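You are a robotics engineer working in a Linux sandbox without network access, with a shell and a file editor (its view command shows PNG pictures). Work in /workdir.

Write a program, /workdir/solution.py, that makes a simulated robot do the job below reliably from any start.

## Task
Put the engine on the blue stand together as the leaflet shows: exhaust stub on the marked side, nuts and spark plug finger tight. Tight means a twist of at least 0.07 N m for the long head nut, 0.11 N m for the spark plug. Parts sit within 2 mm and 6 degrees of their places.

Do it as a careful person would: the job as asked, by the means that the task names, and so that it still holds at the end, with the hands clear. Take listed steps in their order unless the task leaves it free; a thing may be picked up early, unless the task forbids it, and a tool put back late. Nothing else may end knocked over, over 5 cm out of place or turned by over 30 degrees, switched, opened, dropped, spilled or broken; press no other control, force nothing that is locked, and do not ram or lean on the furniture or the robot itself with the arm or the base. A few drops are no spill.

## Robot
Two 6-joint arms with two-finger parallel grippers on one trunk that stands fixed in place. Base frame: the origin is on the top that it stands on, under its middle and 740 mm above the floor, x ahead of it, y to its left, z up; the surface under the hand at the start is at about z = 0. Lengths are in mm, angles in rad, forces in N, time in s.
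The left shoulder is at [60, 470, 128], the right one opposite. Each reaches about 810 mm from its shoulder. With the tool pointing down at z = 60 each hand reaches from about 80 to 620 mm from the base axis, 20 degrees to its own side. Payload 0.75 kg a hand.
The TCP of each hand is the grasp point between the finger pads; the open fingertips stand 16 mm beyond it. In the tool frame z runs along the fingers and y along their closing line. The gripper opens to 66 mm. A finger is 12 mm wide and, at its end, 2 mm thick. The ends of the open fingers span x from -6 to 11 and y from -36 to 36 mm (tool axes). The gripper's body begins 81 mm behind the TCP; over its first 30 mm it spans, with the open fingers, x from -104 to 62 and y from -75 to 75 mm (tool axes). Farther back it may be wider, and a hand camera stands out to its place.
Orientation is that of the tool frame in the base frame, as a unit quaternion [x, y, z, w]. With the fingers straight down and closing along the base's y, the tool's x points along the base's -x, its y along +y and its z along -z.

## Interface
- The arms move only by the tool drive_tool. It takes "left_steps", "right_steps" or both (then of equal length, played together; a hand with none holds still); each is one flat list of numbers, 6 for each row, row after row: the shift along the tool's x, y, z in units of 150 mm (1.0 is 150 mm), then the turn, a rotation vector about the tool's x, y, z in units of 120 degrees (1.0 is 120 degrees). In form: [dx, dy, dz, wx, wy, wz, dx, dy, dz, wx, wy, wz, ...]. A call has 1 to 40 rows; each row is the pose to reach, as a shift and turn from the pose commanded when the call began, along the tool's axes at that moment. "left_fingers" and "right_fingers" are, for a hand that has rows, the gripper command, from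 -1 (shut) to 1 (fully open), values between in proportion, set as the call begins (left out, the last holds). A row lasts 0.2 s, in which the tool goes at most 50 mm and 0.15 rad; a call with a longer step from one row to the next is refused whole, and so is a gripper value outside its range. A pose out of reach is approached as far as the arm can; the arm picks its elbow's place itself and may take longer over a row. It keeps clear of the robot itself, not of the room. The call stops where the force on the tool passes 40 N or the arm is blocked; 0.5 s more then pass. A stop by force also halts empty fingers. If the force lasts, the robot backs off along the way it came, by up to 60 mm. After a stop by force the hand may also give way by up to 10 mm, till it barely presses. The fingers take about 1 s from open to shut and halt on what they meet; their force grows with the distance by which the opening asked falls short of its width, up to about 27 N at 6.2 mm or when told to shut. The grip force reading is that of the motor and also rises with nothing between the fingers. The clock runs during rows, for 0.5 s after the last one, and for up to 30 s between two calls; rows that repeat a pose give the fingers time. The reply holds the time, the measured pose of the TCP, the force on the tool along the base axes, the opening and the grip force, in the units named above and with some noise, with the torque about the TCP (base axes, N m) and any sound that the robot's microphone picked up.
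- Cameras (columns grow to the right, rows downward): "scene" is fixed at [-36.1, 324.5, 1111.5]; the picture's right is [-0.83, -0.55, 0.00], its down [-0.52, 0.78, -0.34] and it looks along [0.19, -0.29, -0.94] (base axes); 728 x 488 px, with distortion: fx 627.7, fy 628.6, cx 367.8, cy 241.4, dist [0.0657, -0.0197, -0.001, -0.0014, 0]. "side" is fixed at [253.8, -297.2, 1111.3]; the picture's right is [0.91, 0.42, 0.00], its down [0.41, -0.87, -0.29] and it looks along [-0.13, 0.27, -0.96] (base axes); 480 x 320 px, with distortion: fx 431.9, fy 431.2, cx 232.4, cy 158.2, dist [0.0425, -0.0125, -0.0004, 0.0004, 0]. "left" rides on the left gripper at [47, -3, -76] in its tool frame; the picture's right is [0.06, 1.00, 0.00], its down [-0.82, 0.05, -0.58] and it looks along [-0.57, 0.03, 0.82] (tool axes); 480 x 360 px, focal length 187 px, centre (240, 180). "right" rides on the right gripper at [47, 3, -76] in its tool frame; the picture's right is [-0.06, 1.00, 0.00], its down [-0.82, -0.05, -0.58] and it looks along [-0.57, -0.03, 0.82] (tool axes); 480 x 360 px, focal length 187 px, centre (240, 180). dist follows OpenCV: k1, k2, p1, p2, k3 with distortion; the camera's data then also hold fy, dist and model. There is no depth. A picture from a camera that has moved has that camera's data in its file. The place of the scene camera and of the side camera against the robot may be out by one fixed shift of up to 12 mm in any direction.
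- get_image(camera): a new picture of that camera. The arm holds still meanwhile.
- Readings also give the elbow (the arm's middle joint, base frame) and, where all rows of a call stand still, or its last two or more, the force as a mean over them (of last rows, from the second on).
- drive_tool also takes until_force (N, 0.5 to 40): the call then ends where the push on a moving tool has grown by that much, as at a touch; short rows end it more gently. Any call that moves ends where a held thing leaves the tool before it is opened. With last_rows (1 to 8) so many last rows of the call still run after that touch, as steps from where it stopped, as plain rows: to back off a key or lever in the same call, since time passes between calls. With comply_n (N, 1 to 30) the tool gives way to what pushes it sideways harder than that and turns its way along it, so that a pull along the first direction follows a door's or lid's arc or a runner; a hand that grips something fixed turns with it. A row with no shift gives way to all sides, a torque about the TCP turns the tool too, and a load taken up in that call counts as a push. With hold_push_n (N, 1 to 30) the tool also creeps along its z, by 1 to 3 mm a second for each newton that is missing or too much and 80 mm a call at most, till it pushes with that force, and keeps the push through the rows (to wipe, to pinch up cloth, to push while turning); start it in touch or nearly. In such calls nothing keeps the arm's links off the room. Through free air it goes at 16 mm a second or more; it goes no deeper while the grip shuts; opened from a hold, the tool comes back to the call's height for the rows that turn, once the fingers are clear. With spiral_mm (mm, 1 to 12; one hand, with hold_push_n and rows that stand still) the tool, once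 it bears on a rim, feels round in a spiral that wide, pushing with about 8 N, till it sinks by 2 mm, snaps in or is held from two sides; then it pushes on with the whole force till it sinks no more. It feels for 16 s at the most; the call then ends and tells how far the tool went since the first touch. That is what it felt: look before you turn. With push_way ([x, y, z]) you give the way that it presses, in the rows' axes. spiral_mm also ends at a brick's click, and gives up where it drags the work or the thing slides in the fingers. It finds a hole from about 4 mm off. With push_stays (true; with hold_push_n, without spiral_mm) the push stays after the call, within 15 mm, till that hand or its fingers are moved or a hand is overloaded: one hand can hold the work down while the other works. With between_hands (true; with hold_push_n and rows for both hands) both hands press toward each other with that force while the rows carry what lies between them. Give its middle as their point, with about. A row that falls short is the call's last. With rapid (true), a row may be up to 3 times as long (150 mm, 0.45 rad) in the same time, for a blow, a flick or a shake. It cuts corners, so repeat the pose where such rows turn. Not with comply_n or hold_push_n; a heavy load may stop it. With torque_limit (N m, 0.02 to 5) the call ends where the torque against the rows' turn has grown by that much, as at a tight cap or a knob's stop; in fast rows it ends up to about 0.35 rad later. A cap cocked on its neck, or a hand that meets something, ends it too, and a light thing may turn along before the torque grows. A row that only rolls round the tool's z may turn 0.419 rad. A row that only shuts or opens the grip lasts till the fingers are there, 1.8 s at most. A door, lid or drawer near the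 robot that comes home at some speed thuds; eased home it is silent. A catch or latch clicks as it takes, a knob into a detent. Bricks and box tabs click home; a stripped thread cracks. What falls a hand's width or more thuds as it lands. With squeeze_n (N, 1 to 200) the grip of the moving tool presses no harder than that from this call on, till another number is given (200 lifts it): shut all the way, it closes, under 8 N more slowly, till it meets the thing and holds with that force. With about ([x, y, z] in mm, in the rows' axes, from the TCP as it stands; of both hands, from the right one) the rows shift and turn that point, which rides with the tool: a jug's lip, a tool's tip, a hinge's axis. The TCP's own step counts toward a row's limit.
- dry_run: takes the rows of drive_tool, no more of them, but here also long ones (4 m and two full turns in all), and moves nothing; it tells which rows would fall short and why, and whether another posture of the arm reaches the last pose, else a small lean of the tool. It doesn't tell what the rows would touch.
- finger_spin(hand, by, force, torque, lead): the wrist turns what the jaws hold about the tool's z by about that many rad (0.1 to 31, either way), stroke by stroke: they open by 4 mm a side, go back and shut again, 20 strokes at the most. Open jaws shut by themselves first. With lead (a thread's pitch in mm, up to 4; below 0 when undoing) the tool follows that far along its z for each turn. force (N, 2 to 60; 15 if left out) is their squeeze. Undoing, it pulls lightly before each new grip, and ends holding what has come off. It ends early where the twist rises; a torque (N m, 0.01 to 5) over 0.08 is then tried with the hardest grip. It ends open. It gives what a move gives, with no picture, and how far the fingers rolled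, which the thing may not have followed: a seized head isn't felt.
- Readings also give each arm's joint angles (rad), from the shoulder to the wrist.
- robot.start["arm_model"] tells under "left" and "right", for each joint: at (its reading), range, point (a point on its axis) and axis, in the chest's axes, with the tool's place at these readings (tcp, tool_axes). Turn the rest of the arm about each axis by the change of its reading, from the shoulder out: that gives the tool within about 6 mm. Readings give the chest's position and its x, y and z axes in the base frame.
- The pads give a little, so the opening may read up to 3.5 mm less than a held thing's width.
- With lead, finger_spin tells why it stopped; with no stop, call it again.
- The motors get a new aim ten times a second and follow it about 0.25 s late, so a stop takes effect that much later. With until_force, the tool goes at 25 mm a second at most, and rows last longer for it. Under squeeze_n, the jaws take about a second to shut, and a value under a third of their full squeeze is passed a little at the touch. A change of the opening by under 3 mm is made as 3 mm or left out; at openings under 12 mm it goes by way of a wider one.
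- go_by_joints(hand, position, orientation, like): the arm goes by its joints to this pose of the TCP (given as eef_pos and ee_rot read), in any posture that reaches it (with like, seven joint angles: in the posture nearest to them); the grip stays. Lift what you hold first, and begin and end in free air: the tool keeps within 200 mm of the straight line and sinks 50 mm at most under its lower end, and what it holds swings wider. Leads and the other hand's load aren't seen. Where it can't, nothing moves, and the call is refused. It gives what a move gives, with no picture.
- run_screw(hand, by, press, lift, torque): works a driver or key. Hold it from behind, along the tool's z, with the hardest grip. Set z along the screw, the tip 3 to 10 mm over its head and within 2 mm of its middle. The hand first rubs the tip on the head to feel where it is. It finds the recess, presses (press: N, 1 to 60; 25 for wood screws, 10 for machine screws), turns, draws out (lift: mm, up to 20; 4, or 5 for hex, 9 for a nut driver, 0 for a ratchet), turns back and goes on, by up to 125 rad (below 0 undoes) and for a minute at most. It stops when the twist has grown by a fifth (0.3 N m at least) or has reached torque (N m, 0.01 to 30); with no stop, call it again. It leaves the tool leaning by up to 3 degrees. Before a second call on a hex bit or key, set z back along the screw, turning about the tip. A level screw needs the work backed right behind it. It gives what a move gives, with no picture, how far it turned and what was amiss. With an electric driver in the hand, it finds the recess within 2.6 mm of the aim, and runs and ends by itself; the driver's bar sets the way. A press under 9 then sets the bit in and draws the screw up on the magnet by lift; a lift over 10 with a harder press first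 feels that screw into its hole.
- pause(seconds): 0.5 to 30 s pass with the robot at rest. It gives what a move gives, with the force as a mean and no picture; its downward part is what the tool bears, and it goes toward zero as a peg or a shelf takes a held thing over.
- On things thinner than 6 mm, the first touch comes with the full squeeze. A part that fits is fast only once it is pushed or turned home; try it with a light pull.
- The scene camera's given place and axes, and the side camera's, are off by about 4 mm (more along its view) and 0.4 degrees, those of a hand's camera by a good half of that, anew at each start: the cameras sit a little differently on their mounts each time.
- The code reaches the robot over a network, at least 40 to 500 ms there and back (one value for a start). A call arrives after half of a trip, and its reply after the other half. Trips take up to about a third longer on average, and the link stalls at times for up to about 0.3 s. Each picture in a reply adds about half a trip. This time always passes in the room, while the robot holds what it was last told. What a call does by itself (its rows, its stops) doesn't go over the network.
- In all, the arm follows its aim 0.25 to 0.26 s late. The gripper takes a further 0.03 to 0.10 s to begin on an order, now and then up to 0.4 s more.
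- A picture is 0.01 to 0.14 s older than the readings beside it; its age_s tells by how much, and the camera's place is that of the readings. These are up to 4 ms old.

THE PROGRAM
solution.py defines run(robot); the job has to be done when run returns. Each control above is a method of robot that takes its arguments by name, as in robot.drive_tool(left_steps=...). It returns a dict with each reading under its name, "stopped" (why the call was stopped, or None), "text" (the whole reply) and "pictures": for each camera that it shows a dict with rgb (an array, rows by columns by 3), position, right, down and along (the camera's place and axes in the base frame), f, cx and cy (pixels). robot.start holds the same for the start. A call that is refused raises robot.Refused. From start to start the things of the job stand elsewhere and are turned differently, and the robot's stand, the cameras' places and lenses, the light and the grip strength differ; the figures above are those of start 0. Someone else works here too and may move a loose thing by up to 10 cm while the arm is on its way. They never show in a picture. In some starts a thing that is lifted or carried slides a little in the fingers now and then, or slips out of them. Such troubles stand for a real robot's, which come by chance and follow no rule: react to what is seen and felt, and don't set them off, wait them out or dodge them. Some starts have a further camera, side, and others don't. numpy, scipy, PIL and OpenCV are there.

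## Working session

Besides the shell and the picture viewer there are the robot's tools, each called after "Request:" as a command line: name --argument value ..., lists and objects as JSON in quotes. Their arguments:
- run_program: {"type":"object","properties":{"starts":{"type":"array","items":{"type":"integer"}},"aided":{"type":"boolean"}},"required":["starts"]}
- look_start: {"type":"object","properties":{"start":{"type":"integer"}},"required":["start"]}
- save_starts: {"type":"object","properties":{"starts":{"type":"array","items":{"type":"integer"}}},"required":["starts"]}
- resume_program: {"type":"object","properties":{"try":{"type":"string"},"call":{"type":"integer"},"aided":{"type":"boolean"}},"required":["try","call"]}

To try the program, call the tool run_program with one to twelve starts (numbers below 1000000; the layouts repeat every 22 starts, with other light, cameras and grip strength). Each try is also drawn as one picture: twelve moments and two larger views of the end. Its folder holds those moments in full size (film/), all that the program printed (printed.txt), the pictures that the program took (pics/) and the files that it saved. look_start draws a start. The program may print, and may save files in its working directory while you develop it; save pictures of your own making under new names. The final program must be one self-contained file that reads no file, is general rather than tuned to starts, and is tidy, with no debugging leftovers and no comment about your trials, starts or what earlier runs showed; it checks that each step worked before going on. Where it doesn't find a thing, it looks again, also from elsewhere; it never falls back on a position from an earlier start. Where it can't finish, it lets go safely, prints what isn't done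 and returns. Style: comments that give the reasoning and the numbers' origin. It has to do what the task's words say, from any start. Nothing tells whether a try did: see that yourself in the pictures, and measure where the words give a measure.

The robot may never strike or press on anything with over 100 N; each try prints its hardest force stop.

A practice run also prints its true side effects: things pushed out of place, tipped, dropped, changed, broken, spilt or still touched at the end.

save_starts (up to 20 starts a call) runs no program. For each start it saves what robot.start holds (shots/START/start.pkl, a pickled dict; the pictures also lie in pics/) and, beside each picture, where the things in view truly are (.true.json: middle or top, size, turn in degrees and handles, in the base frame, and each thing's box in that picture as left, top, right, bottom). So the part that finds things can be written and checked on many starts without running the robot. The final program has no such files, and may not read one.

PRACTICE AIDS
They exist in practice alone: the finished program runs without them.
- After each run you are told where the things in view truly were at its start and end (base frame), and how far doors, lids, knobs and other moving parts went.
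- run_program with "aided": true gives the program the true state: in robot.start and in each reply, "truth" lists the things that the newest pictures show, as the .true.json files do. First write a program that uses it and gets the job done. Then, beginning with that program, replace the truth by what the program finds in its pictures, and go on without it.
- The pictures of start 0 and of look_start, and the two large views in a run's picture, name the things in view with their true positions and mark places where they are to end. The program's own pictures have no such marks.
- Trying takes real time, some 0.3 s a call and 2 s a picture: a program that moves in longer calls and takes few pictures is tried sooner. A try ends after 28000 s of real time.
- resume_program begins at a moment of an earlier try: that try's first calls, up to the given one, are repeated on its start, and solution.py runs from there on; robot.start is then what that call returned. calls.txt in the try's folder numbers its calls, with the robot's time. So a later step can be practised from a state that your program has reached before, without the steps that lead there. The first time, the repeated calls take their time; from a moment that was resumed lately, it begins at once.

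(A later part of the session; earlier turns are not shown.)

Request:
run_program --starts '[1,2,3,4,5,6,7,8,9,12,19]'

```text
start 1: the program ran to its end; ended at 220 s after 94 calls; force stops 0; side effects: none; picture: runs/026_start1/film.png
truly, at the start (base frame, mm): dowel sleeve middle [-5.0, -169.0, 20.0], turned -71.0 degrees; dowel sleeve middle [12.0, -216.0, 20.0], turned -71.0 degrees; base gasket middle [76.0, 259.0, 22.0], turned -107.0 degrees; cylinder middle [208.0, 195.0, 39.0], turned -75.0 degrees; head gasket middle [45.0, 160.0, 22.0], turned -107.0 degrees; cylinder head middle [242.0, 375.0, 11.0], turned -90.0 degrees; head washer middle [42.0, -152.0, 22.0], turned -71.0 degrees; head washer middle [59.0, -199.0, 22.0], turned -71.0 degrees; head washer middle [75.0, -246.0, 22.0], turned -71.0 degrees; head washer middle [92.0, -294.0, 22.0], turned -71.0 degrees; long head nut middle [90.0, -135.0, 22.0], turned -71.0 degrees; long head nut middle [106.0, -183.0, 22.0], turned -71.0 degrees; long head nut middle [123.0, -230.0, 22.0], turned -71.0 degrees; long head nut middle [139.0, -277.0, 22.0], turned -71.0 degrees; spark plug middle [40.0, -296.0, 52.0], turned -71.0 degrees; engine leaflet middle [462.0, 282.0, 133.0], turned -105.0 degrees
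truly, at the end (base frame, mm): dowel sleeve middle [176.0, 44.0, 135.0], turned -155.0 degrees; dowel sleeve middle [176.0, 44.0, 120.0], turned -157.0 degrees; base gasket middle [76.0, 259.0, 22.0], turned -107.0 degrees; cylinder middle [208.0, 195.0, 39.0], turned -75.0 degrees; head gasket middle [45.0, 160.0, 22.0], turned -107.0 degrees; cylinder head middle [242.0, 375.0, 11.0], turned -90.0 degrees; head washer middle [42.0, -153.0, 22.0], turned -70.0 degrees; head washer middle [58.0, -200.0, 22.0], turned -70.0 degrees; head washer middle [75.0, -247.0, 22.0], turned -70.0 degrees; head washer middle [92.0, -294.0, 22.0], turned -70.0 degrees; long head nut middle [89.0, -136.0, 22.0], turned -70.0 degrees; long head nut middle [105.0, -183.0, 22.0], turned -70.0 degrees; long head nut middle [122.0, -230.0, 22.0], turned -70.0 degrees; long head nut middle [139.0, -277.0, 22.0], turned -70.0 degrees; spark plug middle [40.0, -296.0, 52.0], turned -70.0 degrees; engine leaflet middle [462.0, 282.0, 133.0], turned -105.0 degrees
-0.18  0.21 -0.32 -0.01  0.41] F [ 1.5  2.9 -0.5]
   #82 t204 r n7 by [-1.11  0.76 68.63] miss [-0.39 -1.76  0.87] dq [-0.05 -0.34  0.25  0.07  0.14 -0.13] F [-0.3  0.3 -1.4]
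   #83 see r crankcase 0.63 moved [-0.53  0.11 -0.17  0.01  0.09 -0.01]
   #83 see r dowel 0 0.00 moved [0. 0. 0. 0. 0. 0.]
   #83 see r dowel 0 0.00 moved [0. 0. 0. 0. 0. 0.]
clear [0. 0. 0.] 0.0 0.0
Could not put on a dowel: the dowel is not where it was.
== trouble Lost('the dowel is not where it was') call 83   File "solution.py", line 1733, in fit
    Fitting(plan).run()
    ~~~~~~~~~~~~~~~~~^^
  File "solution.py", line 1546, in run
    self.check(self.let_go())
    ~~~~~~~~~~^^^^^^^^^^^^^^^
  File "solution.py", line 1521, in check
    raise Lost(self.name)

   #86 t208 r fingers 27.1 -> 26.9 force 0.0 moved [0.5 0.9 2.2]
   #87 t210 r n2 by [-0.13  0.09 10.04] miss [-0.27 -0.89 -0.14] dq [-0.04 -0.12  0.13  0.12  0.13 -0.23] F [-0.1 -0.1 -2.7]
== mark fit dowel 0 call 87 t 209.6 real 567 cpu 74 12:59:06
Could not put on a dowel: no hand reaches both the dowel and its place.
== trouble Trouble('no hand reaches both the dowel and its place') call 87   File "solution.py", line 1771, in work
    action(what)
    ~~~~~~^^^^^^
  File "solution.py", line 1905, in g
    return f(self, what)
  File "solution.py", line 1730, in fit
    raise Trouble(f'no hand reaches both the {seat.kind} and its place')

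   #90 t212 r fingers 34.9 -> 35.1 force 0.0 moved [0.1 0.4 2.5]
== mark fit dowel 0 call 90 t 212.3 real 571 cpu 74 12:59:11
Could not put on a dowel: no hand reaches both the dowel and its place.
== trouble Trouble('no hand reaches both the dowel and its place') call 90   File "solution.py", line 1771, in work
    action(what)
    ~~~~~~^^^^^^
  File "solution.py", line 1905, in g
    return f(self, what)
  File "solution.py", line 1730, in fit
    raise Trouble(f'no hand reaches both the {seat.kind} and its place')

   #93 t215 r fingers 43.1 -> 43.3 force 0.0 moved [ 0.4 -0.   1. ]
   #94 t220 r n18 by [ 122.3 -406.    44.5] miss [ 1.1 -0.7  0.2] dq [-0.1  -0.12  0.07 -0.19 -0.37 -0.04] F [-0.1 -0.8 -2.4]
Not done: put on a dowel; put on a dowel; put on a base gasket; put on a cylinder; put on a head gasket; put on a head; put on a washer; put on a washer; put on a washer; put on a washer; put on a nut; put on a nut; put on a nut; put on a nut; tighten a nut; tighten a nut; tighten a nut; tighten a nut; put on a plug; tighten a plug.
calls 94 robot s 219.8 real s 580 cpu 74 rss 223

start 2: the program ran to its end; ended at 1560 s after 813 calls; force stops 0; side effects: none; picture: runs/026_start2/film.png
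truly, at the start (base frame, mm): dowel sleeve middle [108.0, -119.0, 20.0], turned -114.0 degrees; dowel sleeve middle [88.0, -165.0, 20.0], turned -114.0 degrees; base gasket middle [44.0, 230.0, 22.0], turned -85.0 degrees; cylinder middle [194.0, 194.0, 39.0], turned -65.0 degrees; head gasket middle [52.0, 127.0, 22.0], turned -85.0 degrees; cylinder head middle [226.0, 323.0, 11.0], turned -124.0 degrees; head washer middle [154.0, -139.0, 22.0], turned -114.0 degrees; head washer middle [134.0, -185.0, 22.0], turned -114.0 degrees; head washer middle [114.0, -231.0, 22.0], turned -114.0 degrees; head washer middle [94.0, -276.0, 22.0], turned -114.0 degrees; long head nut middle [199.0, -159.0, 22.0], turned -114.0 degrees; long head nut middle [179.0, -205.0, 22.0], turned -114.0 degrees; long head nut middle [159.0, -251.0, 22.0], turned -114.0 degrees; long head nut middle [139.0, -296.0, 22.0], turned -114.0 degrees; spark plug middle [54.0, -243.0, 52.0], turned -114.0 degrees; engine leaflet middle [439.0, 254.0, 133.0], turned -91.0 degrees
truly, at the end (base frame, mm): cylinder middle [195.0, 20.0, 148.0], turned -90.0 degrees; cylinder head middle [199.0, 21.0, 199.0], turned -90.0 degrees; head washer middle [224.0, 45.0, 211.0], turned -114.0 degrees; head washer middle [175.0, -4.0, 211.0], turned -92.0 degrees; head washer middle [176.0, 44.0, 211.0], turned -140.0 degrees; head washer middle [225.0, -4.0, 211.0], turned 108.0 degrees; long head nut middle [224.0, 44.0, 221.0], turned -142.0 degrees; long head nut middle [176.0, -4.0, 221.0], turned -49.0 degrees; long head nut middle [176.0, 44.0, 221.0], turned 169.0 degrees; long head nut middle [224.0, -4.0, 221.0], turned -149.0 degrees; spark plug middle [46.0, -251.0, 52.0], turned -113.0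 degrees; engine leaflet middle [439.0, 254.0, 133.0], turned -91.0 degrees; engine parts board middle [120.0, -217.0, 14.0], turned -113.0 degrees
ed [0. 0. 0. 0. 0. 0.]
   #799 see l nut 9 0.30 moved [0. 0. 0. 0. 0. 0.]
   #799 see l nut 9 0.39 moved [0. 0. 0. 0. 0. 0.]
Could not tighten a nut: the nut is not where it was.
== trouble Lost('the nut is not where it was') call 799   File "solution.py", line 1653, in tighten
    self.centre(pad=3.5)
    ~~~~~~~~~~~^^^^^^^^^
  File "solution.py", line 1636, in centre
    self.look(0)
    ~~~~~~~~~^^^
  File "solution.py", line 1622, in look
    raise Lost(self.name)

   #802 t1548 l fingers 28.0 -> 28.1 force 0.1 moved [21.3  7.  -1.4]
   #803 t1549 l n4 by [-0.24 -0.2  30.  ] miss [41.84 11.   -6.6 ] dq [-3.87  2.92 -3.66 -2.5   0.77 -4.49] F [-3.4  5.9 -3.7]
== mark fit nut 13 call 803 t 1549.4 real 3062 cpu 288 13:41:15
Could not put on a nut: no hand reaches both the nut and its place.
== trouble Trouble('no hand reaches both the nut and its place') call 803   File "solution.py", line 1771, in work
    action(what)
    ~~~~~~^^^^^^
  File "solution.py", line 1905, in g
    return f(self, what)
  File "solution.py", line 1730, in fit
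    raise Trouble(f'no hand reaches both the {seat.kind} and its place')

   #806 t1552 l fingers 36.1 -> 35.9 force 0.1 moved [0.4 0.3 0.3]
== mark fit nut 13 call 806 t 1551.7 real 3065 cpu 288 13:41:18
Could not put on a nut: no hand reaches both the nut and its place.
== trouble Trouble('no hand reaches both the nut and its place') call 806   File "solution.py", line 1771, in work
    action(what)
    ~~~~~~^^^^^^
  File "solution.py", line 1905, in g
    return f(self, what)
  File "solution.py", line 1730, in fit
    raise Trouble(f'no hand reaches both the {seat.kind} and its place')

   #809 t1554 l fingers 43.9 -> 44.0 force 0.1 moved [ 0.5 -1.4 -1.1]
== mark fit nut 13 call 809 t 1553.7 real 3069 cpu 288 13:41:22
Could not put on a nut: no hand reaches both the nut and its place.
== trouble Trouble('no hand reaches both the nut and its place') call 809   File "solution.py", line 1771, in work
    action(what)
    ~~~~~~^^^^^^
  File "solution.py", line 1905, in g
    return f(self, what)
  File "solution.py", line 1730, in fit
    raise Trouble(f'no hand reaches both the {seat.kind} and its place')

   #812 t1556 l fingers 52.0 -> 52.1 force 0.1 moved [-0.8  0.8 -0.2]
   #813 t1560 l n15 by [-16.  444.3 102.9] miss [38.1  6.9  8.1] dq [-0.17  6.63 -7.97 -1.87 -0.29 -0.94] F [ 3.  -0.5  3.1]
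Not done: put on a nut; tighten a nut; put on a plug; tighten a plug.
calls 813 robot s 1559.9 real s 3076 cpu 288 rss 223

start 3: the program ran to its end; ended at 1311 s after 789 calls; force stops 0; side effects: none; picture: runs/026_start3/film.png
truly, at the start (base frame, mm): dowel sleeve middle [55.0, -228.0, 20.0], turned -53.0 degrees; dowel sleeve middle [84.0, -268.0, 20.0], turned -53.0 degrees; base gasket middle [53.0, 213.0, 22.0], turned -93.0 degrees; cylinder middle [189.0, 221.0, 39.0], turned -91.0 degrees; head gasket middle [47.0, 109.0, 22.0], turned -93.0 degrees; cylinder head middle [180.0, 323.0, 11.0], turned -109.0 degrees; head washer middle [95.0, -198.0, 22.0], turned -53.0 degrees; head washer middle [125.0, -238.0, 22.0], turned -53.0 degrees; head washer middle [154.0, -278.0, 22.0], turned -53.0 degrees; head washer middle [184.0, -318.0, 22.0], turned -53.0 degrees; long head nut middle [135.0, -168.0, 22.0], turned -53.0 degrees; long head nut middle [165.0, -208.0, 22.0], turned -53.0 degrees; long head nut middle [194.0, -248.0, 22.0], turned -53.0 degrees; long head nut middle [224.0, -288.0, 22.0], turned -53.0 degrees; spark plug middle [135.0, -336.0, 52.0], turned -53.0 degrees; engine leaflet middle [424.0, 320.0, 133.0], turned -73.0 degrees
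truly, at the end (base frame, mm): cylinder middle [195.0, 20.0, 148.0], turned -90.0 degrees; cylinder head middle [199.0, 21.0, 199.0], turned -90.0 degrees; head washer middle [176.0, 44.0, 211.0], turned -144.0 degrees; head washer middle [176.0, -4.0, 211.0], turned -112.0 degrees; head washer middle [224.0, -4.0, 211.0], turned 179.0 degrees; long head nut middle [224.0, 44.0, 221.0], turned 149.0 degrees; long head nut middle [176.0, -4.0, 221.0], turned 176.0 degrees; long head nut middle [176.0, 44.0, 221.0], turned 172.0 degrees; long head nut middle [224.0, -4.0, 221.0], turned 161.0 degrees; spark plug middle [199.0, 21.0, 234.0], turned -120.0 degrees; engine leaflet middle [424.0, 320.0, 133.0], turned -73.0 degrees; engine parts board middle [141.0, -258.0, 14.0], turned -53.0 degrees
he measured one | 
   stroke 299 twist 0.05 width 19.7 True
   #768 t1285 l fingers 31.0 -> 30.9 force 0.2 moved [-0.2  0.3  0.1]
   #769 see l crankcase 0.59 moved [-0.07 -0.25  0.12 -0.05  0.   -0.01]
   #769 see l cylinder 0.64 moved [ 0.08 -0.1  -0.11 -0.01  0.    0.  ]
   #769 see l head 0.58 moved [-0.02  0.04 -0.08 -0.01  0.01 -0.02]
   #769 see l plug 10 0.65 moved [-0.12  0.19  0.05 -0.41 -0.58  2.04]
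   #771 see l crankcase 0.73 moved [-0.32 -0.03  0.01 -0.    0.04 -0.04]
   #771 see l cylinder 0.62 moved [ 0.03  0.   -0.05 -0.   -0.    0.01]
   #771 see l head 0.61 moved [-0.06  0.11  0.08  0.01 -0.01 -0.02]
   #771 see l plug 10 0.55 moved [ 0.05 -0.06 -0.33  0.44  0.28 -0.24]
   centre [-4.23  1.58  0.3 ] askew 0.0 height 0.37
   #772 t1292 l n2 by [ 0.45  4.45 -0.44] miss [ 2.25  0.95 -2.76] dq [-0.32  0.24  0.17  0.04  0.07  0.02] F [ 2.4 -5.8  2.2]
   #773 see l crankcase 0.73 moved [-0.11  0.03 -0.    0.01  0.02 -0.01]
   #773 see l cylinder 0.41 moved [ 0.07 -0.01 -0.04 -0.   -0.01  0.01]
   #773 see l head 0.60 moved [-0.05  0.21 -0.15  0.01  0.02 -0.03]
   #773 see l plug 10 0.53 moved [ 0.04 -0.01  0.11 -0.05  0.06 -0.39]
   centre [ 2.04  1.38 -2.81] askew 0.9 height 0.48
   #774 t1293 l n1 by [-2.1  -1.04  2.71] miss [1.4  0.64 1.39] dq [-0.16  0.07 -0.38 -0.07  0.35 -0.32] F [ 0.   0.1 -1.8]
   #775 see l crankcase 0.67 moved [ 0.03  0.09 -0.02  0.02 -0.01  0.  ]
   #775 see l cylinder 0.61 moved [ 0.03 -0.   -0.01 -0.   -0.    0.  ]
   #775 see l head 0.59 moved [-0.13 -0.33  0.07 -0.04  0.02 -0.06]
   #775 see l plug 10 0.51 moved [ 0.04 -0.11  0.02  0.1  -0.01 -0.16]
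   centre [1.36 1.35 1.31] askew -0.3 height 0.50
   #781 t1299 l fingers 0.0 -> 19.7 force 28.0 moved [-0.7  0.8 -0.1]
   tighten idle 0.019 [0.36 0.44 0.57 0.47] 20.7
   #786 t1304 l fingers 31.0 -> 30.6 force 0.1 moved [ 0.6  0.4 -0. ]
   #787 see l crankcase 0.72 moved [-0.2   0.01  0.    0.    0.03 -0.02]
   #787 see l cylinder 0.69 moved [ 0.07 -0.02 -0.08  0.   -0.   -0.01]
   #787 see l head 0.60 moved [-0.12  0.27  0.14  0.03 -0.   -0.05]
   #787 see l plug 10 0.51 moved [-0.    0.02  0.06  0.07  0.08  2.78]
   twist 0.460 height 0.55
   #788 t1307 l n8 by [-1.61 -3.19 31.41] miss [-0.09 -0.31 -2.71] dq [-0.03  0.31  0.05  0.15  0.12  0.  ] F [-2.   5.8 -3.2]
   #789 t1311 l n16 by [ 97.6 437.8  54. ] miss [-1.9  2.4  4.4] dq [ 0.86 -0.22 -0.68 -1.81  0.7   0.6 ] F [ 1.9 -0.1  2.2]
The engine is together.
calls 789 robot s 1311.1 real s 2471 cpu 267 rss 223

start 4: the program ran to its end; ended at 1501 s after 781 calls; force stops 0; side effects: none; picture: runs/026_start4/film.png
truly, at the start (base frame, mm): base gasket middle [69.0, 314.0, 22.0], turned -96.0 degrees; cylinder middle [201.0, 227.0, 39.0], turned -68.0 degrees; head gasket middle [59.0, 211.0, 22.0], turned -96.0 degrees; cylinder head middle [240.0, 383.0, 11.0], turned -115.0 degrees; long head nut middle [91.0, -145.0, 22.0], turned -68.0 degrees; long head nut middle [109.0, -192.0, 22.0], turned -68.0 degrees; long head nut middle [128.0, -238.0, 22.0], turned -68.0 degrees; long head nut middle [146.0, -285.0, 22.0], turned -68.0 degrees; spark plug middle [47.0, -307.0, 52.0], turned -68.0 degrees; engine leaflet middle [467.0, 301.0, 133.0], turned -103.0 degrees; engine parts board middle [77.0, -231.0, 14.0], turned -68.0 degrees; gasket rest middle [64.0, 262.0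, 11.0], turned -96.0 degrees
truly, at the end (base frame, mm): cylinder middle [195.0, 20.0, 148.0], turned -91.0 degrees; cylinder head middle [200.0, 20.0, 199.0], turned -91.0 degrees; head washer middle [224.0, -4.0, 211.0], turned -91.0 degrees; head washer middle [176.0, -4.0, 211.0], turned -173.0 degrees; head washer middle [224.0, 43.0, 211.0], turned 159.0 degrees; long head nut middle [224.0, -4.0, 221.0], turned -138.0 degrees; long head nut middle [224.0, 44.0, 221.0], turned 161.0 degrees; long head nut middle [176.0, 44.0, 221.0], turned 155.0 degrees; long head nut middle [176.0, -4.0, 221.0], turned -173.0 degrees; spark plug middle [200.0, 20.0, 234.0], turned -151.0 degrees; engine leaflet middle [467.0, 301.0, 133.0], turned -103.0 degrees; engine parts board middle [73.0, -237.0, 14.0], turned -68.0 degrees
er 0.00 moved [0. 0. 0. 0. 0. 0.]
   #756 see l head 0.61 moved [ 0.02  0.1  -0.18  0.    0.01  0.01]
   #756 see l plug 10 0.59 moved [-0.    0.04 -0.14 -0.13 -0.04 -0.22]
   centre [ 0.34  0.41 -1.2 ] askew -0.8 height 2.42
   #757 t1454 l fingers 0.0 -> 19.8 force 33.2 moved [-0.5  0.3 -0.1]
   stroke 299 twist -0.10 width 19.6 False
   #759 t1459 l fingers 31.0 -> 30.6 force 0.1 moved [ 0.7 -0.   1. ]
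   #761 see l crankcase 0.76 moved [-0.01  0.21 -0.08  0.04  0.    0.  ]
   #761 see l cylinder 0.00 moved [0. 0. 0. 0. 0. 0.]
   #761 see l head 0.63 moved [-0.05  0.    0.    0.    0.01 -0.  ]
   #761 see l plug 10 0.56 moved [ 0.    0.01  0.03 -0.03 -0.04  0.87]
   centre [ 1.19  0.82 -0.7 ] askew -1.4 height 1.42
   #762 t1465 l fingers 0.0 -> 19.8 force 33.2 moved [-0.9  0.4  0.3]
   #763 drive_tool: {'torque_limit': 0.15} stopped in row 28 (left hand): the torque grew by the amount asked; the commanded pose is now the measured one | hardest press of base, trunk or arm so far: 35 N
   stroke 264 twist 0.24 width 19.6 True
   #764 t1473 l fingers 31.0 -> 30.6 force 0.0 moved [-0.2 -0.4 -0.1]
   #765 see l crankcase 0.46 moved [-0.02  0.26  0.01  0.04  0.01  0.02]
   #765 see l cylinder 0.00 moved [0. 0. 0. 0. 0. 0.]
   #765 see l head 0.60 moved [ 0.21  0.29 -0.06  0.04 -0.04  0.01]
   #765 see l plug 10 0.54 moved [-0.24  0.03 -0.15  0.01 -0.61  0.97]
   #767 see l crankcase 0.67 moved [-0.32 -0.27  0.11 -0.05  0.04 -0.05]
   #767 see l cylinder 0.00 moved [0. 0. 0. 0. 0. 0.]
   #767 see l head 0.61 moved [-0.01  0.34 -0.02  0.03 -0.01 -0.04]
   #767 see l plug 10 0.59 moved [-0.02  0.1  -0.13 -0.12  0.24 -2.04]
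   centre [-1.94 -0.6   0.  ] askew 1.9 height 0.31
   #773 t1486 l fingers 0.0 -> 19.6 force 33.3 moved [ 0.2  0.2 -0. ]
   tighten idle 0.053 [0.18 0.23 0.44 0.65] 20.0
   #778 t1492 l fingers 31.0 -> 31.0 force 0.0 moved [-0.4  1.  -0.2]
   #779 see l crankcase 0.73 moved [-0.13 -0.16  0.06 -0.03  0.01 -0.03]
   #779 see l cylinder 0.00 moved [0. 0. 0. 0. 0. 0.]
   #779 see l head 0.59 moved [-0.15  0.1  -0.   -0.    0.02 -0.04]
   #779 see l plug 10 0.60 moved [0.03 0.05 0.02 0.11 0.27 0.18]
   twist 0.372 height 0.32
   #780 t1496 l n9 by [-0.21 -1.72 35.13] miss [-0.39 -1.48 -3.33] dq [-0.09  0.43 -0.05  0.48 -0.04 -2.06] F [-1.6  6.8 -3.5]
   #781 t1501 l n18 by [101.3 454.4  53.4] miss [11.8 -3.2  3.9] dq [ 2.08  2.16 -2.66 -1.8   0.18 -0.11] F [2.9 0.1 2. ]
The engine is together.
calls 781 robot s 1500.6 real s 2553 cpu 238 rss 222

start 5: the program ran to its end; ended at 250 s after 111 calls; force stops 1, the hardest at 41 N; side effects: none; picture: runs/026_start5/film.png
truly, at the start (base frame, mm): dowel sleeve middle [128.0, -98.0, 20.0], turned -98.0 degrees; dowel sleeve middle [121.0, -148.0, 20.0], turned -98.0 degrees; base gasket middle [85.0, 282.0, 22.0], turned -103.0 degrees; cylinder middle [216.0, 233.0, 39.0], turned -62.0 degrees; head gasket middle [62.0, 181.0, 22.0], turned -103.0 degrees; cylinder head middle [258.0, 378.0, 11.0], turned -94.0 degrees; head washer middle [178.0, -105.0, 22.0], turned -98.0 degrees; head washer middle [171.0, -154.0, 22.0], turned -98.0 degrees; head washer middle [164.0, -204.0, 22.0], turned -98.0 degrees; head washer middle [158.0, -253.0, 22.0], turned -98.0 degrees; long head nut middle [227.0, -111.0, 22.0], turned -98.0 degrees; long head nut middle [221.0, -161.0, 22.0], turned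 -98.0 degrees; long head nut middle [214.0, -210.0, 22.0], turned -98.0 degrees; long head nut middle [207.0, -260.0, 22.0], turned -98.0 degrees; spark plug middle [110.0, -232.0, 52.0], turned -98.0 degrees; engine leaflet middle [470.0, 279.0, 133.0], turned -84.0 degrees
truly, at the end (base frame, mm): dowel sleeve middle [176.0, 44.0, 120.0], turned -103.0 degrees; base gasket middle [216.0, 239.0, 79.0], turned -98.0 degrees; cylinder middle [216.0, 233.0, 39.0], turned -62.0 degrees; head gasket middle [62.0, 181.0, 22.0], turned -103.0 degrees; cylinder head middle [258.0, 378.0, 11.0], turned -94.0 degrees; head washer middle [176.0, -106.0, 22.0], turned -97.0 degrees; head washer middle [170.0, -156.0, 22.0], turned -97.0 degrees; head washer middle [164.0, -205.0, 22.0], turned -97.0 degrees; head washer middle [158.0, -255.0, 22.0], turned -97.0 degrees; long head nut middle [226.0, -112.0, 22.0], turned -97.0 degrees; long head nut middle [220.0, -162.0, 22.0], turned -97.0 degrees; long head nut middle [214.0, -211.0, 22.0], turned -97.0 degrees; long head nut middle [208.0, -261.0, 22.0], turned -97.0 degrees; spark plug middle [110.0, -234.0, 52.0], turned -97.0 degrees; engine leaflet middle [470.0, 279.0, 133.0], turned -84.0 degrees; engine parts board middle [172.0, -181.0, 14.0], turned -97.0 degrees
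   raise Lost(self.name) from None

   #99 t237 l fingers 20.0 -> 20.0 force 0.1 moved [ 0.6  1.9 -0.7]
== mark fit base gasket 2 call 99 t 237.3 real 674 cpu 103 13:00:53
Could not put on a base gasket: no hand reaches both the base gasket and its place.
== trouble Trouble('no hand reaches both the base gasket and its place') call 99   File "solution.py", line 1771, in work
    action(what)
    ~~~~~~^^^^^^
  File "solution.py", line 1905, in g
    return f(self, what)
  File "solution.py", line 1730, in fit
    raise Trouble(f'no hand reaches both the {seat.kind} and its place')

   #102 t240 l fingers 28.0 -> 28.1 force 0.0 moved [-0.4 -0.   0. ]
   #103 t241 l n2 by [ 0.02 -0.05 10.01] miss [ 0.18  0.95 -3.71] dq [ 0.   -0.18  0.96 -0.17 -0.71 -0.18] F [ 0.2  1.2 -0.9]
== mark fit base gasket 2 call 103 t 240.9 real 679 cpu 103 13:00:59
Could not put on a base gasket: no hand reaches both the base gasket and its place.
== trouble Trouble('no hand reaches both the base gasket and its place') call 103   File "solution.py", line 1771, in work
    action(what)
    ~~~~~~^^^^^^
  File "solution.py", line 1905, in g
    return f(self, what)
  File "solution.py", line 1730, in fit
    raise Trouble(f'no hand reaches both the {seat.kind} and its place')

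   #106 t243 l fingers 36.1 -> 35.9 force 0.1 moved [ 0.3 -0.1  0.5]
   #107 t244 l n2 by [ 0.02 -0.05 10.01] miss [ 0.48  1.65 -4.21] dq [ 0.   -0.28  1.19 -0.33 -0.79 -0.21] F [-1.2  1.2 -2.3]
== mark fit base gasket 2 call 107 t 244.4 real 685 cpu 103 13:01:05
Could not put on a base gasket: no hand reaches both the base gasket and its place.
== trouble Trouble('no hand reaches both the base gasket and its place') call 107   File "solution.py", line 1771, in work
    action(what)
    ~~~~~~^^^^^^
  File "solution.py", line 1905, in g
    return f(self, what)
  File "solution.py", line 1730, in fit
    raise Trouble(f'no hand reaches both the {seat.kind} and its place')

   #110 t246 l fingers 43.9 -> 44.0 force 0.0 moved [-0.7  0.   0.9]
   #111 t250 l n13 by [106.4 362.7  84.3] miss [ 3.3  1.2 -2.5] dq [-0.28  0.52  0.05 -0.01 -0.46 -0.74] F [ 2.4 -0.5  2. ]
Not done: put on a base gasket; put on a cylinder; put on a head gasket; put on a head; put on a washer; put on a washer; put on a washer; put on a washer; put on a nut; put on a nut; put on a nut; put on a nut; tighten a nut; tighten a nut; tighten a nut; tighten a nut; put on a plug; tighten a plug.
calls 111 robot s 250.2 real s 693 cpu 103 rss 223

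start 6: the program ran to its end; ended at 207 s after 88 calls; force stops 0; side effects: none; picture: runs/026_start6/film.png
truly, at the start (base frame, mm): dowel sleeve middle [224.0, -121.0, 20.0], turned -119.0 degrees; dowel sleeve middle [200.0, -165.0, 20.0], turned -119.0 degrees; base gasket middle [47.0, 291.0, 22.0], turned -97.0 degrees; cylinder middle [221.0, 212.0, 39.0], turned -60.0 degrees; head gasket middle [35.0, 188.0, 22.0], turned -97.0 degrees; cylinder head middle [250.0, 377.0, 11.0], turned -110.0 degrees; head washer middle [268.0, -145.0, 22.0], turned -119.0 degrees; head washer middle [244.0, -189.0, 22.0], turned -119.0 degrees; head washer middle [220.0, -233.0, 22.0], turned -119.0 degrees; head washer middle [196.0, -277.0, 22.0], turned -119.0 degrees; long head nut middle [312.0, -169.0, 22.0], turned -119.0 degrees; long head nut middle [288.0, -213.0, 22.0], turned -119.0 degrees; long head nut middle [264.0, -257.0, 22.0], turned -119.0 degrees; long head nut middle [240.0, -301.0, 22.0], turned -119.0 degrees; spark plug middle [159.0, -240.0, 52.0], turned -119.0 degrees; engine parts board middle [236.0, -213.0, 14.0], turned -119.0 degrees
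truly, at the end (base frame, mm): dowel sleeve middle [176.0, 44.0, 120.0], turned 162.0 degrees; dowel sleeve middle [224.0, -4.0, 120.0], turned 154.0 degrees; base gasket middle [47.0, 291.0, 22.0], turned -97.0 degrees; cylinder middle [221.0, 212.0, 39.0], turned -60.0 degrees; head gasket middle [35.0, 188.0, 22.0], turned -97.0 degrees; cylinder head middle [250.0, 377.0, 11.0], turned -110.0 degrees; head washer middle [267.0, -146.0, 22.0], turned -118.0 degrees; head washer middle [243.0, -190.0, 22.0], turned -118.0 degrees; head washer middle [219.0, -234.0, 22.0], turned -118.0 degrees; head washer middle [195.0, -278.0, 22.0], turned -118.0 degrees; long head nut middle [311.0, -169.0, 22.0], turned -118.0 degrees; long head nut middle [287.0, -213.0, 22.0], turned -118.0 degrees; long head nut middle [263.0, -257.0, 22.0], turned -118.0 degrees; long head nut middle [239.0, -301.0, 22.0], turned -118.0 degrees; spark plug middle [158.0, -241.0, 52.0], turned -118.0 degrees; engine parts board middle [235.0, -214.0, 14.0], turned -118.0 degrees

    ~~~~~~~~~~~~~~~~~^^
  File "solution.py", line 1543, in run
    raise Lost(self.name) from None

   #76 t193 r fingers 20.0 -> 20.0 force 0.0 moved [-0.3  6.4  1.1]
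   #77 t197 r n13 by [ -0.84   0.34 120.08] miss [-1.26  2.86  1.82] dq [ 0.07 -1.04  1.55  0.46 -2.35  0.3 ] F [-2.  -5.7 -3. ]
== mark fit dowel 1 call 77 t 196.8 real 652 cpu 111 13:00:49
Could not put on a dowel: no hand reaches both the dowel and its place.
== trouble Trouble('no hand reaches both the dowel and its place') call 77   File "solution.py", line 1771, in work
    action(what)
    ~~~~~~^^^^^^
  File "solution.py", line 1905, in g
    return f(self, what)
  File "solution.py", line 1730, in fit
    raise Trouble(f'no hand reaches both the {seat.kind} and its place')

   #80 t198 r fingers 28.0 -> 27.9 force 0.2 moved [0.  0.5 0.8]
   #81 t200 r n2 by [-0.01  0.01 10.02] miss [ 0.51  2.89 -2.92] dq [ 0.02 -0.81  2.06  0.11 -2.66  0.32] F [-1.8 -3.5 -2.2]
== mark fit dowel 1 call 81 t 199.7 real 658 cpu 111 13:00:55
Could not put on a dowel: no hand reaches both the dowel and its place.
== trouble Trouble('no hand reaches both the dowel and its place') call 81   File "solution.py", line 1771, in work
    action(what)
    ~~~~~~^^^^^^
  File "solution.py", line 1905, in g
    return f(self, what)
  File "solution.py", line 1730, in fit
    raise Trouble(f'no hand reaches both the {seat.kind} and its place')

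   #84 t201 r fingers 35.9 -> 36.1 force 0.1 moved [-0.2 -0.8  3. ]
== mark fit dowel 1 call 84 t 201.4 real 663 cpu 111 13:01:00
Could not put on a dowel: no hand reaches both the dowel and its place.
== trouble Trouble('no hand reaches both the dowel and its place') call 84   File "solution.py", line 1771, in work
    action(what)
    ~~~~~~^^^^^^
  File "solution.py", line 1905, in g
    return f(self, what)
  File "solution.py", line 1730, in fit
    raise Trouble(f'no hand reaches both the {seat.kind} and its place')

   #87 t203 r fingers 44.1 -> 44.0 force 0.1 moved [-0.1  0.4  1.4]
   #88 t207 r n14 by [  82.5 -289.6   49.5] miss [-5.4  1.  -6. ] dq [-0.09 -2.07  3.37  1.33 -2.84  0.72] F [2.4 2.3 2.3]
Not done: put on a dowel; put on a base gasket; put on a cylinder; put on a head gasket; put on a head; put on a washer; put on a washer; put on a washer; put on a washer; put on a nut; put on a nut; put on a nut; put on a nut; tighten a nut; tighten a nut; tighten a nut; tighten a nut; put on a plug; tighten a plug.
calls 88 robot s 206.9 real s 671 cpu 111 rss 223

start 7: the program ran to its end; ended at 187 s after 89 calls; force stops 0; side effects: none; picture: runs/026_start7/film.png
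truly, at the start (base frame, mm): dowel sleeve middle [71.0, -165.0, 20.0], turned -84.0 degrees; dowel sleeve middle [76.0, -215.0, 20.0], turned -84.0 degrees; base gasket middle [85.0, 249.0, 22.0], turned -89.0 degrees; cylinder middle [229.0, 220.0, 39.0], turned -58.0 degrees; head gasket middle [86.0, 145.0, 22.0], turned -89.0 degrees; cylinder head middle [244.0, 354.0, 11.0], turned -82.0 degrees; head washer middle [120.0, -160.0, 22.0], turned -84.0 degrees; head washer middle [125.0, -210.0, 22.0], turned -84.0 degrees; head washer middle [130.0, -260.0, 22.0], turned -84.0 degrees; head washer middle [135.0, -309.0, 22.0], turned -84.0 degrees; long head nut middle [170.0, -155.0, 22.0], turned -84.0 degrees; long head nut middle [175.0, -205.0, 22.0], turned -84.0 degrees; long head nut middle [180.0, -255.0, 22.0], turned -84.0 degrees; long head nut middle [185.0, -304.0, 22.0], turned -84.0 degrees; spark plug middle [84.0, -299.0, 52.0], turned -84.0 degrees; engine leaflet middle [437.0, 243.0, 133.0], turned -86.0 degrees
truly, at the end (base frame, mm): dowel sleeve middle [176.0, 44.0, 135.0], turned -142.0 degrees; dowel sleeve middle [176.0, 44.0, 120.0], turned -158.0 degrees; base gasket middle [85.0, 249.0, 22.0], turned -89.0 degrees; cylinder middle [229.0, 220.0, 39.0], turned -58.0 degrees; head gasket middle [86.0, 145.0, 22.0], turned -89.0 degrees; cylinder head middle [244.0, 354.0, 11.0], turned -82.0 degrees; head washer middle [119.0, -161.0, 22.0], turned -84.0 degrees; head washer middle [125.0, -211.0, 22.0], turned -84.0 degrees; head washer middle [130.0, -261.0, 22.0], turned -84.0 degrees; head washer middle [136.0, -311.0, 22.0], turned -84.0 degrees; long head nut middle [169.0, -156.0, 22.0], turned -84.0 degrees; long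 head nut middle [174.0, -206.0, 22.0], turned -84.0 degrees; long head nut middle [180.0, -255.0, 22.0], turned -84.0 degrees; long head nut middle [185.0, -305.0, 22.0], turned -84.0 degrees; spark plug middle [84.0, -301.0, 52.0], turned -84.0 degrees; engine leaflet middle [437.0, 243.0, 133.0], turned -86.0 degrees
9  0.66  0.31] F [-1.   1.5 -2.3]
   #77 t176 r n7 by [-1.05 -0.38 60.4 ] miss [ 1.85 -0.12  0.1 ] dq [-0.17  0.33 -0.6  -0.13  0.57  0.2 ] F [-1.3 -4.5 -4. ]
   #78 see r crankcase 0.65 moved [-0.13  0.12  0.44  0.05  0.01  0.03]
   #78 see r dowel 0 0.00 moved [0. 0. 0. 0. 0. 0.]
   #78 see r dowel 0 0.00 moved [0. 0. 0. 0. 0. 0.]
clear [0. 0. 0.] 1.4787793334710982e-06 0.0
Could not put on a dowel: the dowel is not where it was.
== trouble Lost('the dowel is not where it was') call 78   File "solution.py", line 1733, in fit
    Fitting(plan).run()
    ~~~~~~~~~~~~~~~~~^^
  File "solution.py", line 1546, in run
    self.check(self.let_go())
    ~~~~~~~~~~^^^^^^^^^^^^^^^
  File "solution.py", line 1521, in check
    raise Lost(self.name)

   #81 t178 r fingers 27.2 -> 27.2 force 0.0 moved [-0.4  0.4  0.4]
   #82 t180 r n2 by [-0.13 -0.08 10.01] miss [ 0.13 -0.02 -0.21] dq [-0.06 -0.04  0.12  0.13 -0.11 -0.11] F [-1.4 -4.4 -2.1]
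== mark fit dowel 0 call 82 t 179.7 real 570 cpu 84 12:59:41
Could not put on a dowel: no hand reaches both the dowel and its place.
== trouble Trouble('no hand reaches both the dowel and its place') call 82   File "solution.py", line 1771, in work
    action(what)
    ~~~~~~^^^^^^
  File "solution.py", line 1905, in g
    return f(self, what)
  File "solution.py", line 1730, in fit
    raise Trouble(f'no hand reaches both the {seat.kind} and its place')

   #85 t181 r fingers 35.2 -> 35.2 force 0.0 moved [0.3 0.4 0.2]
== mark fit dowel 0 call 85 t 181.4 real 576 cpu 85 12:59:47
Could not put on a dowel: no hand reaches both the dowel and its place.
== trouble Trouble('no hand reaches both the dowel and its place') call 85   File "solution.py", line 1771, in work
    action(what)
    ~~~~~~^^^^^^
  File "solution.py", line 1905, in g
    return f(self, what)
  File "solution.py", line 1730, in fit
    raise Trouble(f'no hand reaches both the {seat.kind} and its place')

   #88 t183 r fingers 43.2 -> 43.2 force 0.1 moved [ 0.1 -0.   0. ]
   #89 t187 r n15 by [ 114.5 -364.6   86.4] miss [0.8 0.4 0.4] dq [ 0.03  0.14 -0.22 -0.06 -0.01  0.12] F [2.2 2.3 2.1]
Not done: put on a dowel; put on a dowel; put on a base gasket; put on a cylinder; put on a head gasket; put on a head; put on a washer; put on a washer; put on a washer; put on a washer; put on a nut; put on a nut; put on a nut; put on a nut; tighten a nut; tighten a nut; tighten a nut; tighten a nut; put on a plug; tighten a plug.
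calls 89 robot s 187.1 real s 586 cpu 85 rss 223

start 8: the program ran to its end; ended at 179 s after 90 calls; force stops 0; side effects: none; picture: runs/026_start8/film.png
truly, at the start (base frame, mm): base gasket middle [30.0, 290.0, 22.0], turned -86.0 degrees; cylinder middle [241.0, 224.0, 39.0], turned -93.0 degrees; head gasket middle [38.0, 186.0, 22.0], turned -86.0 degrees; cylinder head middle [196.0, 375.0, 11.0], turned -122.0 degrees; head washer middle [294.0, -243.0, 22.0], turned -126.0 degrees; head washer middle [265.0, -283.0, 22.0], turned -126.0 degrees; head washer middle [235.0, -323.0, 22.0], turned -126.0 degrees; head washer middle [206.0, -363.0, 22.0], turned -126.0 degrees; long head nut middle [335.0, -272.0, 22.0], turned -126.0 degrees; long head nut middle [305.0, -312.0, 22.0], turned -126.0 degrees; long head nut middle [275.0, -353.0, 22.0], turned -126.0 degrees; long head nut middle [246.0, -393.0, 22.0], turned -126.0 degrees; spark plug middle [174.0, -322.0, 52.0], turned -126.0 degrees; engine leaflet middle [457.0, 274.0, 133.0], turned -92.0 degrees; engine parts board middle [254.0, -306.0, 14.0], turned -126.0 degrees
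truly, at the end (base frame, mm): dowel sleeve middle [176.0, 44.0, 120.0], turned -154.0 degrees; dowel sleeve middle [176.0, 44.0, 135.0], turned -172.0 degrees; base gasket middle [30.0, 290.0, 22.0], turned -86.0 degrees; cylinder middle [241.0, 224.0, 39.0], turned -93.0 degrees; head gasket middle [38.0, 186.0, 22.0], turned -86.0 degrees; cylinder head middle [196.0, 375.0, 11.0], turned -122.0 degrees; head washer middle [291.0, -243.0, 22.0], turned -125.0 degrees; head washer middle [262.0, -284.0, 22.0], turned -125.0 degrees; head washer middle [233.0, -325.0, 22.0], turned -125.0 degrees; head washer middle [204.0, -365.0, 22.0], turned -125.0 degrees; long head nut middle [332.0, -272.0, 22.0], turned -125.0 degrees; long head nut middle [303.0, -313.0, 22.0], turned -125.0 degrees; long head nut middle [274.0, -354.0, 22.0], turned -125.0 degrees; long head nut middle [245.0, -394.0, 22.0], turned -125.0 degrees; spark plug middle [172.0, -324.0, 52.0], turned -126.0 degrees; engine leaflet middle [457.0, 274.0, 133.0], turned -92.0 degrees
q [ 0.03  0.28 -0.29  0.19  0.47 -0.13] F [-0.8 -0.3 -1.3]
   #77 t167 r n6 by [-0.    0.63 55.7 ] miss [-0.1  -1.13 -1.5 ] dq [-0.06 -0.02  0.26  0.08  0.17 -0.06] F [-1.4 -5.6 -3. ]
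   #78 see r crankcase 0.77 moved [ 0.27  0.13  0.03  0.03 -0.06  0.05]
   #78 see r dowel 1 0.00 moved [0. 0. 0. 0. 0. 0.]
   #78 see r dowel 1 0.00 moved [0. 0. 0. 0. 0. 0.]
clear [0. 0. 0.] 0.0 0.0
Could not put on a dowel: the dowel is not where it was.
== trouble Lost('the dowel is not where it was') call 78   File "solution.py", line 1733, in fit
    Fitting(plan).run()
    ~~~~~~~~~~~~~~~~~^^
  File "solution.py", line 1546, in run
    self.check(self.let_go())
    ~~~~~~~~~~^^^^^^^^^^^^^^^
  File "solution.py", line 1521, in check
    raise Lost(self.name)

   #81 t169 r fingers 27.1 -> 27.0 force 0.1 moved [0.5 0.4 0.1]
   #82 t170 r n2 by [-0.04  0.13 10.04] miss [-0.36 -0.93 -0.54] dq [ 0.02 -0.29  0.56 -0.02 -0.24 -0.14] F [-1.5 -6.  -2.9]
== mark fit dowel 0 call 82 t 170.4 real 494 cpu 66 12:58:09
Could not put on a dowel: no hand reaches both the dowel and its place.
== trouble Trouble('no hand reaches both the dowel and its place') call 82   File "solution.py", line 1771, in work
    action(what)
    ~~~~~~^^^^^^
  File "solution.py", line 1905, in g
    return f(self, what)
  File "solution.py", line 1730, in fit
    raise Trouble(f'no hand reaches both the {seat.kind} and its place')

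   #85 t172 r fingers 35.0 -> 34.9 force 0.1 moved [0.6 0.9 0.1]
== mark fit dowel 0 call 85 t 171.7 real 497 cpu 66 12:58:12
Could not put on a dowel: no hand reaches both the dowel and its place.
== trouble Trouble('no hand reaches both the dowel and its place') call 85   File "solution.py", line 1771, in work
    action(what)
    ~~~~~~^^^^^^
  File "solution.py", line 1905, in g
    return f(self, what)
  File "solution.py", line 1730, in fit
    raise Trouble(f'no hand reaches both the {seat.kind} and its place')

   #88 t173 r fingers 42.9 -> 43.0 force 0.1 moved [0.4 0.  0.1]
   #90 t179 r n22 by [  90.6 -373.5  108.7] miss [0.1 2.  1.8] dq [ 0.54  0.33 -0.7  -0.25  0.26  0.3 ] F [1.5 0.9 3.1]
Not done: put on a dowel; put on a dowel; put on a base gasket; put on a cylinder; put on a head gasket; put on a head; put on a washer; put on a washer; put on a washer; put on a washer; put on a nut; put on a nut; put on a nut; put on a nut; tighten a nut; tighten a nut; tighten a nut; tighten a nut; put on a plug; tighten a plug.
calls 90 robot s 179.0 real s 506 cpu 66 rss 223

start 9: the program ran to its end; ended at 255 s after 115 calls; force stops 0; side effects: none; picture: runs/026_start9/film.png
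truly, at the start (base frame, mm): dowel sleeve middle [87.0, -145.0, 20.0], turned -105.0 degrees; dowel sleeve middle [75.0, -193.0, 20.0], turned -105.0 degrees; base gasket middle [91.0, 254.0, 22.0], turned -105.0 degrees; cylinder middle [270.0, 212.0, 39.0], turned -68.0 degrees; head gasket middle [64.0, 154.0, 22.0], turned -105.0 degrees; cylinder head middle [217.0, 349.0, 11.0], turned -67.0 degrees; head washer middle [136.0, -158.0, 22.0], turned -105.0 degrees; head washer middle [123.0, -206.0, 22.0], turned -105.0 degrees; head washer middle [110.0, -254.0, 22.0], turned -105.0 degrees; head washer middle [98.0, -303.0, 22.0], turned -105.0 degrees; long head nut middle [184.0, -170.0, 22.0], turned -105.0 degrees; long head nut middle [171.0, -219.0, 22.0], turned -105.0 degrees; long head nut middle [159.0, -267.0, 22.0], turned -105.0 degrees; long head nut middle [146.0, -315.0, 22.0], turned -105.0 degrees; spark plug middle [53.0, -276.0, 52.0], turned -105.0 degrees; engine leaflet middle [451.0, 291.0, 133.0], turned -89.0 degrees
truly, at the end (base frame, mm): dowel sleeve middle [176.0, 44.0, 120.0], turned 171.0 degrees; dowel sleeve middle [224.0, -4.0, 120.0], turned 175.0 degrees; base gasket middle [192.0, 306.0, 17.0], turned -94.0 degrees; cylinder middle [270.0, 212.0, 39.0], turned -68.0 degrees; head gasket middle [64.0, 154.0, 22.0], turned -105.0 degrees; cylinder head middle [217.0, 349.0, 11.0], turned -67.0 degrees; head washer middle [133.0, -159.0, 22.0], turned -104.0 degrees; head washer middle [121.0, -207.0, 22.0], turned -104.0 degrees; head washer middle [109.0, -256.0, 22.0], turned -104.0 degrees; head washer middle [97.0, -304.0, 22.0], turned -104.0 degrees; long head nut middle [182.0, -171.0, 22.0], turned -104.0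 degrees; long head nut middle [170.0, -219.0, 22.0], turned -104.0 degrees; long head nut middle [158.0, -268.0, 22.0], turned -104.0 degrees; long head nut middle [146.0, -316.0, 22.0], turned -104.0 degrees; spark plug middle [52.0, -278.0, 52.0], turned -104.0 degrees; engine leaflet middle [451.0, 291.0, 133.0], turned -89.0 degrees
un
    raise Lost(self.name) from None

   #102 t239 l fingers 20.0 -> 20.0 force 0.1 moved [ 0.4 -0.4  0. ]
   #103 t241 l n3 by [ 0.18  0.01 20.01] miss [ 0.52 -0.71 -2.91] dq [-0.   -0.02  0.6  -0.09 -0.62 -0.07] F [-0.4  6.  -3.6]
== mark fit base gasket 2 call 103 t 240.8 real 640 cpu 90 13:00:19
Could not put on a base gasket: no hand reaches both the base gasket and its place.
== trouble Trouble('no hand reaches both the base gasket and its place') call 103   File "solution.py", line 1771, in work
    action(what)
    ~~~~~~^^^^^^
  File "solution.py", line 1905, in g
    return f(self, what)
  File "solution.py", line 1730, in fit
    raise Trouble(f'no hand reaches both the {seat.kind} and its place')

   #106 t242 l fingers 28.0 -> 28.0 force 0.2 moved [-0.1 -0.4  0.6]
== mark fit base gasket 2 call 106 t 242.2 real 645 cpu 91 13:00:23
Could not put on a base gasket: no hand reaches both the base gasket and its place.
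== trouble Trouble('no hand reaches both the base gasket and its place') call 106   File "solution.py", line 1771, in work
    action(what)
    ~~~~~~^^^^^^
  File "solution.py", line 1905, in g
    return f(self, what)
  File "solution.py", line 1730, in fit
    raise Trouble(f'no hand reaches both the {seat.kind} and its place')

   #109 t244 l fingers 36.0 -> 36.0 force 0.1 moved [-0.1  0.3 -0.2]
   #110 t245 l n2 by [ 0.11  0.01 10.01] miss [ 0.19 -0.71 -1.61] dq [ 0.    0.07  0.21  0.01 -0.28 -0.18] F [-2.6  5.6 -3. ]
== mark fit base gasket 2 call 110 t 245.1 real 650 cpu 91 13:00:29
Could not put on a base gasket: no hand reaches both the base gasket and its place.
== trouble Trouble('no hand reaches both the base gasket and its place') call 110   File "solution.py", line 1771, in work
    action(what)
    ~~~~~~^^^^^^
  File "solution.py", line 1905, in g
    return f(self, what)
  File "solution.py", line 1730, in fit
    raise Trouble(f'no hand reaches both the {seat.kind} and its place')

   #113 t247 l fingers 44.0 -> 44.0 force 0.0 moved [ 0.1 -0.3  0.1]
   #115 t255 l n32 by [ 95.6 413.   50.9] miss [ 2.2  0.8 -1.8] dq [-0.28  0.36  0.05  0.11 -0.3  -0.47] F [2.3 0.  1.8]
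Not done: put on a base gasket; put on a cylinder; put on a head gasket; put on a head; put on a washer; put on a washer; put on a washer; put on a washer; put on a nut; put on a nut; put on a nut; put on a nut; tighten a nut; tighten a nut; tighten a nut; tighten a nut; put on a plug; tighten a plug.
calls 115 robot s 254.9 real s 662 cpu 91 rss 223

start 12: the program ran to its end; ended at 1179 s after 669 calls; force stops 0; side effects: none; picture: runs/026_start12/film.png
truly, at the start (base frame, mm): dowel sleeve middle [103.0, -118.0, 20.0], turned -74.0 degrees; dowel sleeve middle [116.0, -166.0, 20.0], turned -74.0 degrees; base gasket middle [15.0, 292.0, 22.0], turned -92.0 degrees; cylinder middle [256.0, 237.0, 39.0], turned -85.0 degrees; head gasket middle [12.0, 188.0, 22.0], turned -92.0 degrees; cylinder head middle [246.0, 357.0, 11.0], turned -68.0 degrees; head washer middle [151.0, -104.0, 22.0], turned -74.0 degrees; head washer middle [165.0, -152.0, 22.0], turned -74.0 degrees; head washer middle [178.0, -200.0, 22.0], turned -74.0 degrees; head washer middle [192.0, -249.0, 22.0], turned -74.0 degrees; long head nut middle [199.0, -91.0, 22.0], turned -74.0 degrees; long head nut middle [213.0, -139.0, 22.0], turned -74.0 degrees; long head nut middle [226.0, -187.0, 22.0], turned -74.0 degrees; long head nut middle [240.0, -235.0, 22.0], turned -74.0 degrees; spark plug middle [140.0, -248.0, 52.0], turned -74.0 degrees; engine parts board middle [176.0, -175.0, 14.0], turned -74.0 degrees
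truly, at the end (base frame, mm): cylinder middle [195.0, 20.0, 148.0], turned -90.0 degrees; cylinder head middle [200.0, 20.0, 199.0], turned -90.0 degrees; head washer middle [224.0, 44.0, 211.0], turned -158.0 degrees; head washer middle [176.0, -4.0, 211.0], turned -111.0 degrees; head washer middle [224.0, -4.0, 211.0], turned -162.0 degrees; long head nut middle [241.0, -11.0, 215.0], turned -120.0 degrees; long head nut middle [224.0, 44.0, 221.0], turned 142.0 degrees; long head nut middle [176.0, -4.0, 221.0], turned 180.0 degrees; long head nut middle [176.0, 44.0, 221.0], turned 172.0 degrees; spark plug middle [137.0, -254.0, 52.0], turned -73.0 degrees; engine parts board middle [173.0, -181.0, 14.0], turned -74.0 degrees; engine leaflet middle [478.0, 212.0, 133.0], turned -88.0 degrees
. 0. 0. 0.]
Could not tighten a nut: the nut is not where it was.
== trouble Lost('the nut is not where it was') call 654   File "solution.py", line 1740, in screw
    screwing.run()
    ~~~~~~~~~~~~^^
  File "solution.py", line 1675, in run
    self.look(0)
    ~~~~~~~~~^^^
  File "solution.py", line 1622, in look
    raise Lost(self.name)

   #657 t1168 l fingers 28.3 -> 28.5 force 0.1 moved [-1.  -0.2  0.2]
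   #658 t1169 l n2 by [-0.04 -0.1  10.02] miss [ 0.24 -1.    0.38] dq [-0.    0.13 -0.3   0.03 -0.08 -0.05] F [-0.9  5.3 -3.2]
== mark fit nut 13 call 658 t 1168.9 real 2104 cpu 281 13:25:01
Could not put on a nut: no hand reaches both the nut and its place.
== trouble Trouble('no hand reaches both the nut and its place') call 658   File "solution.py", line 1771, in work
    action(what)
    ~~~~~~^^^^^^
  File "solution.py", line 1905, in g
    return f(self, what)
  File "solution.py", line 1730, in fit
    raise Trouble(f'no hand reaches both the {seat.kind} and its place')

   #661 t1170 l fingers 36.5 -> 36.3 force 0.1 moved [-0.2  0.1  0.3]
== mark fit nut 13 call 661 t 1170.4 real 2108 cpu 281 13:25:05
Could not put on a nut: no hand reaches both the nut and its place.
== trouble Trouble('no hand reaches both the nut and its place') call 661   File "solution.py", line 1771, in work
    action(what)
    ~~~~~~^^^^^^
  File "solution.py", line 1905, in g
    return f(self, what)
  File "solution.py", line 1730, in fit
    raise Trouble(f'no hand reaches both the {seat.kind} and its place')

   #664 t1172 l fingers 44.3 -> 44.5 force 0.2 moved [ 0.3 -1.2 -0. ]
   #665 t1173 l n2 by [-0.08 -0.13 10.02] miss [ 0.28 -1.37  1.38] dq [ 0.06  0.99 -2.13 -0.1   0.92 -0.06] F [-1.2  5.5 -3.4]
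== mark fit nut 13 call 665 t 1173.1 real 2113 cpu 281 13:25:10
Could not put on a nut: no hand reaches both the nut and its place.
== trouble Trouble('no hand reaches both the nut and its place') call 665   File "solution.py", line 1771, in work
    action(what)
    ~~~~~~^^^^^^
  File "solution.py", line 1905, in g
    return f(self, what)
  File "solution.py", line 1730, in fit
    raise Trouble(f'no hand reaches both the {seat.kind} and its place')

   #668 t1175 l fingers 52.5 -> 52.3 force 0.2 moved [ 0.6 -2.6 -5. ]
   #669 t1179 l n17 by [ 76.8 483.5  47.2] miss [-5.5 -3.5 -3.5] dq [ 1.81 -1.11  1.65 -1.17 -0.39  1.33] F [ 1.7 -1.3  2.1]
Not done: put on a nut; tighten a nut; put on a plug; tighten a plug.
calls 669 robot s 1179.2 real s 2122 cpu 282 rss 223

start 19: the program ran to its end; ended at 196 s after 91 calls; force stops 0; side effects: none; picture: runs/026_start19/film.png
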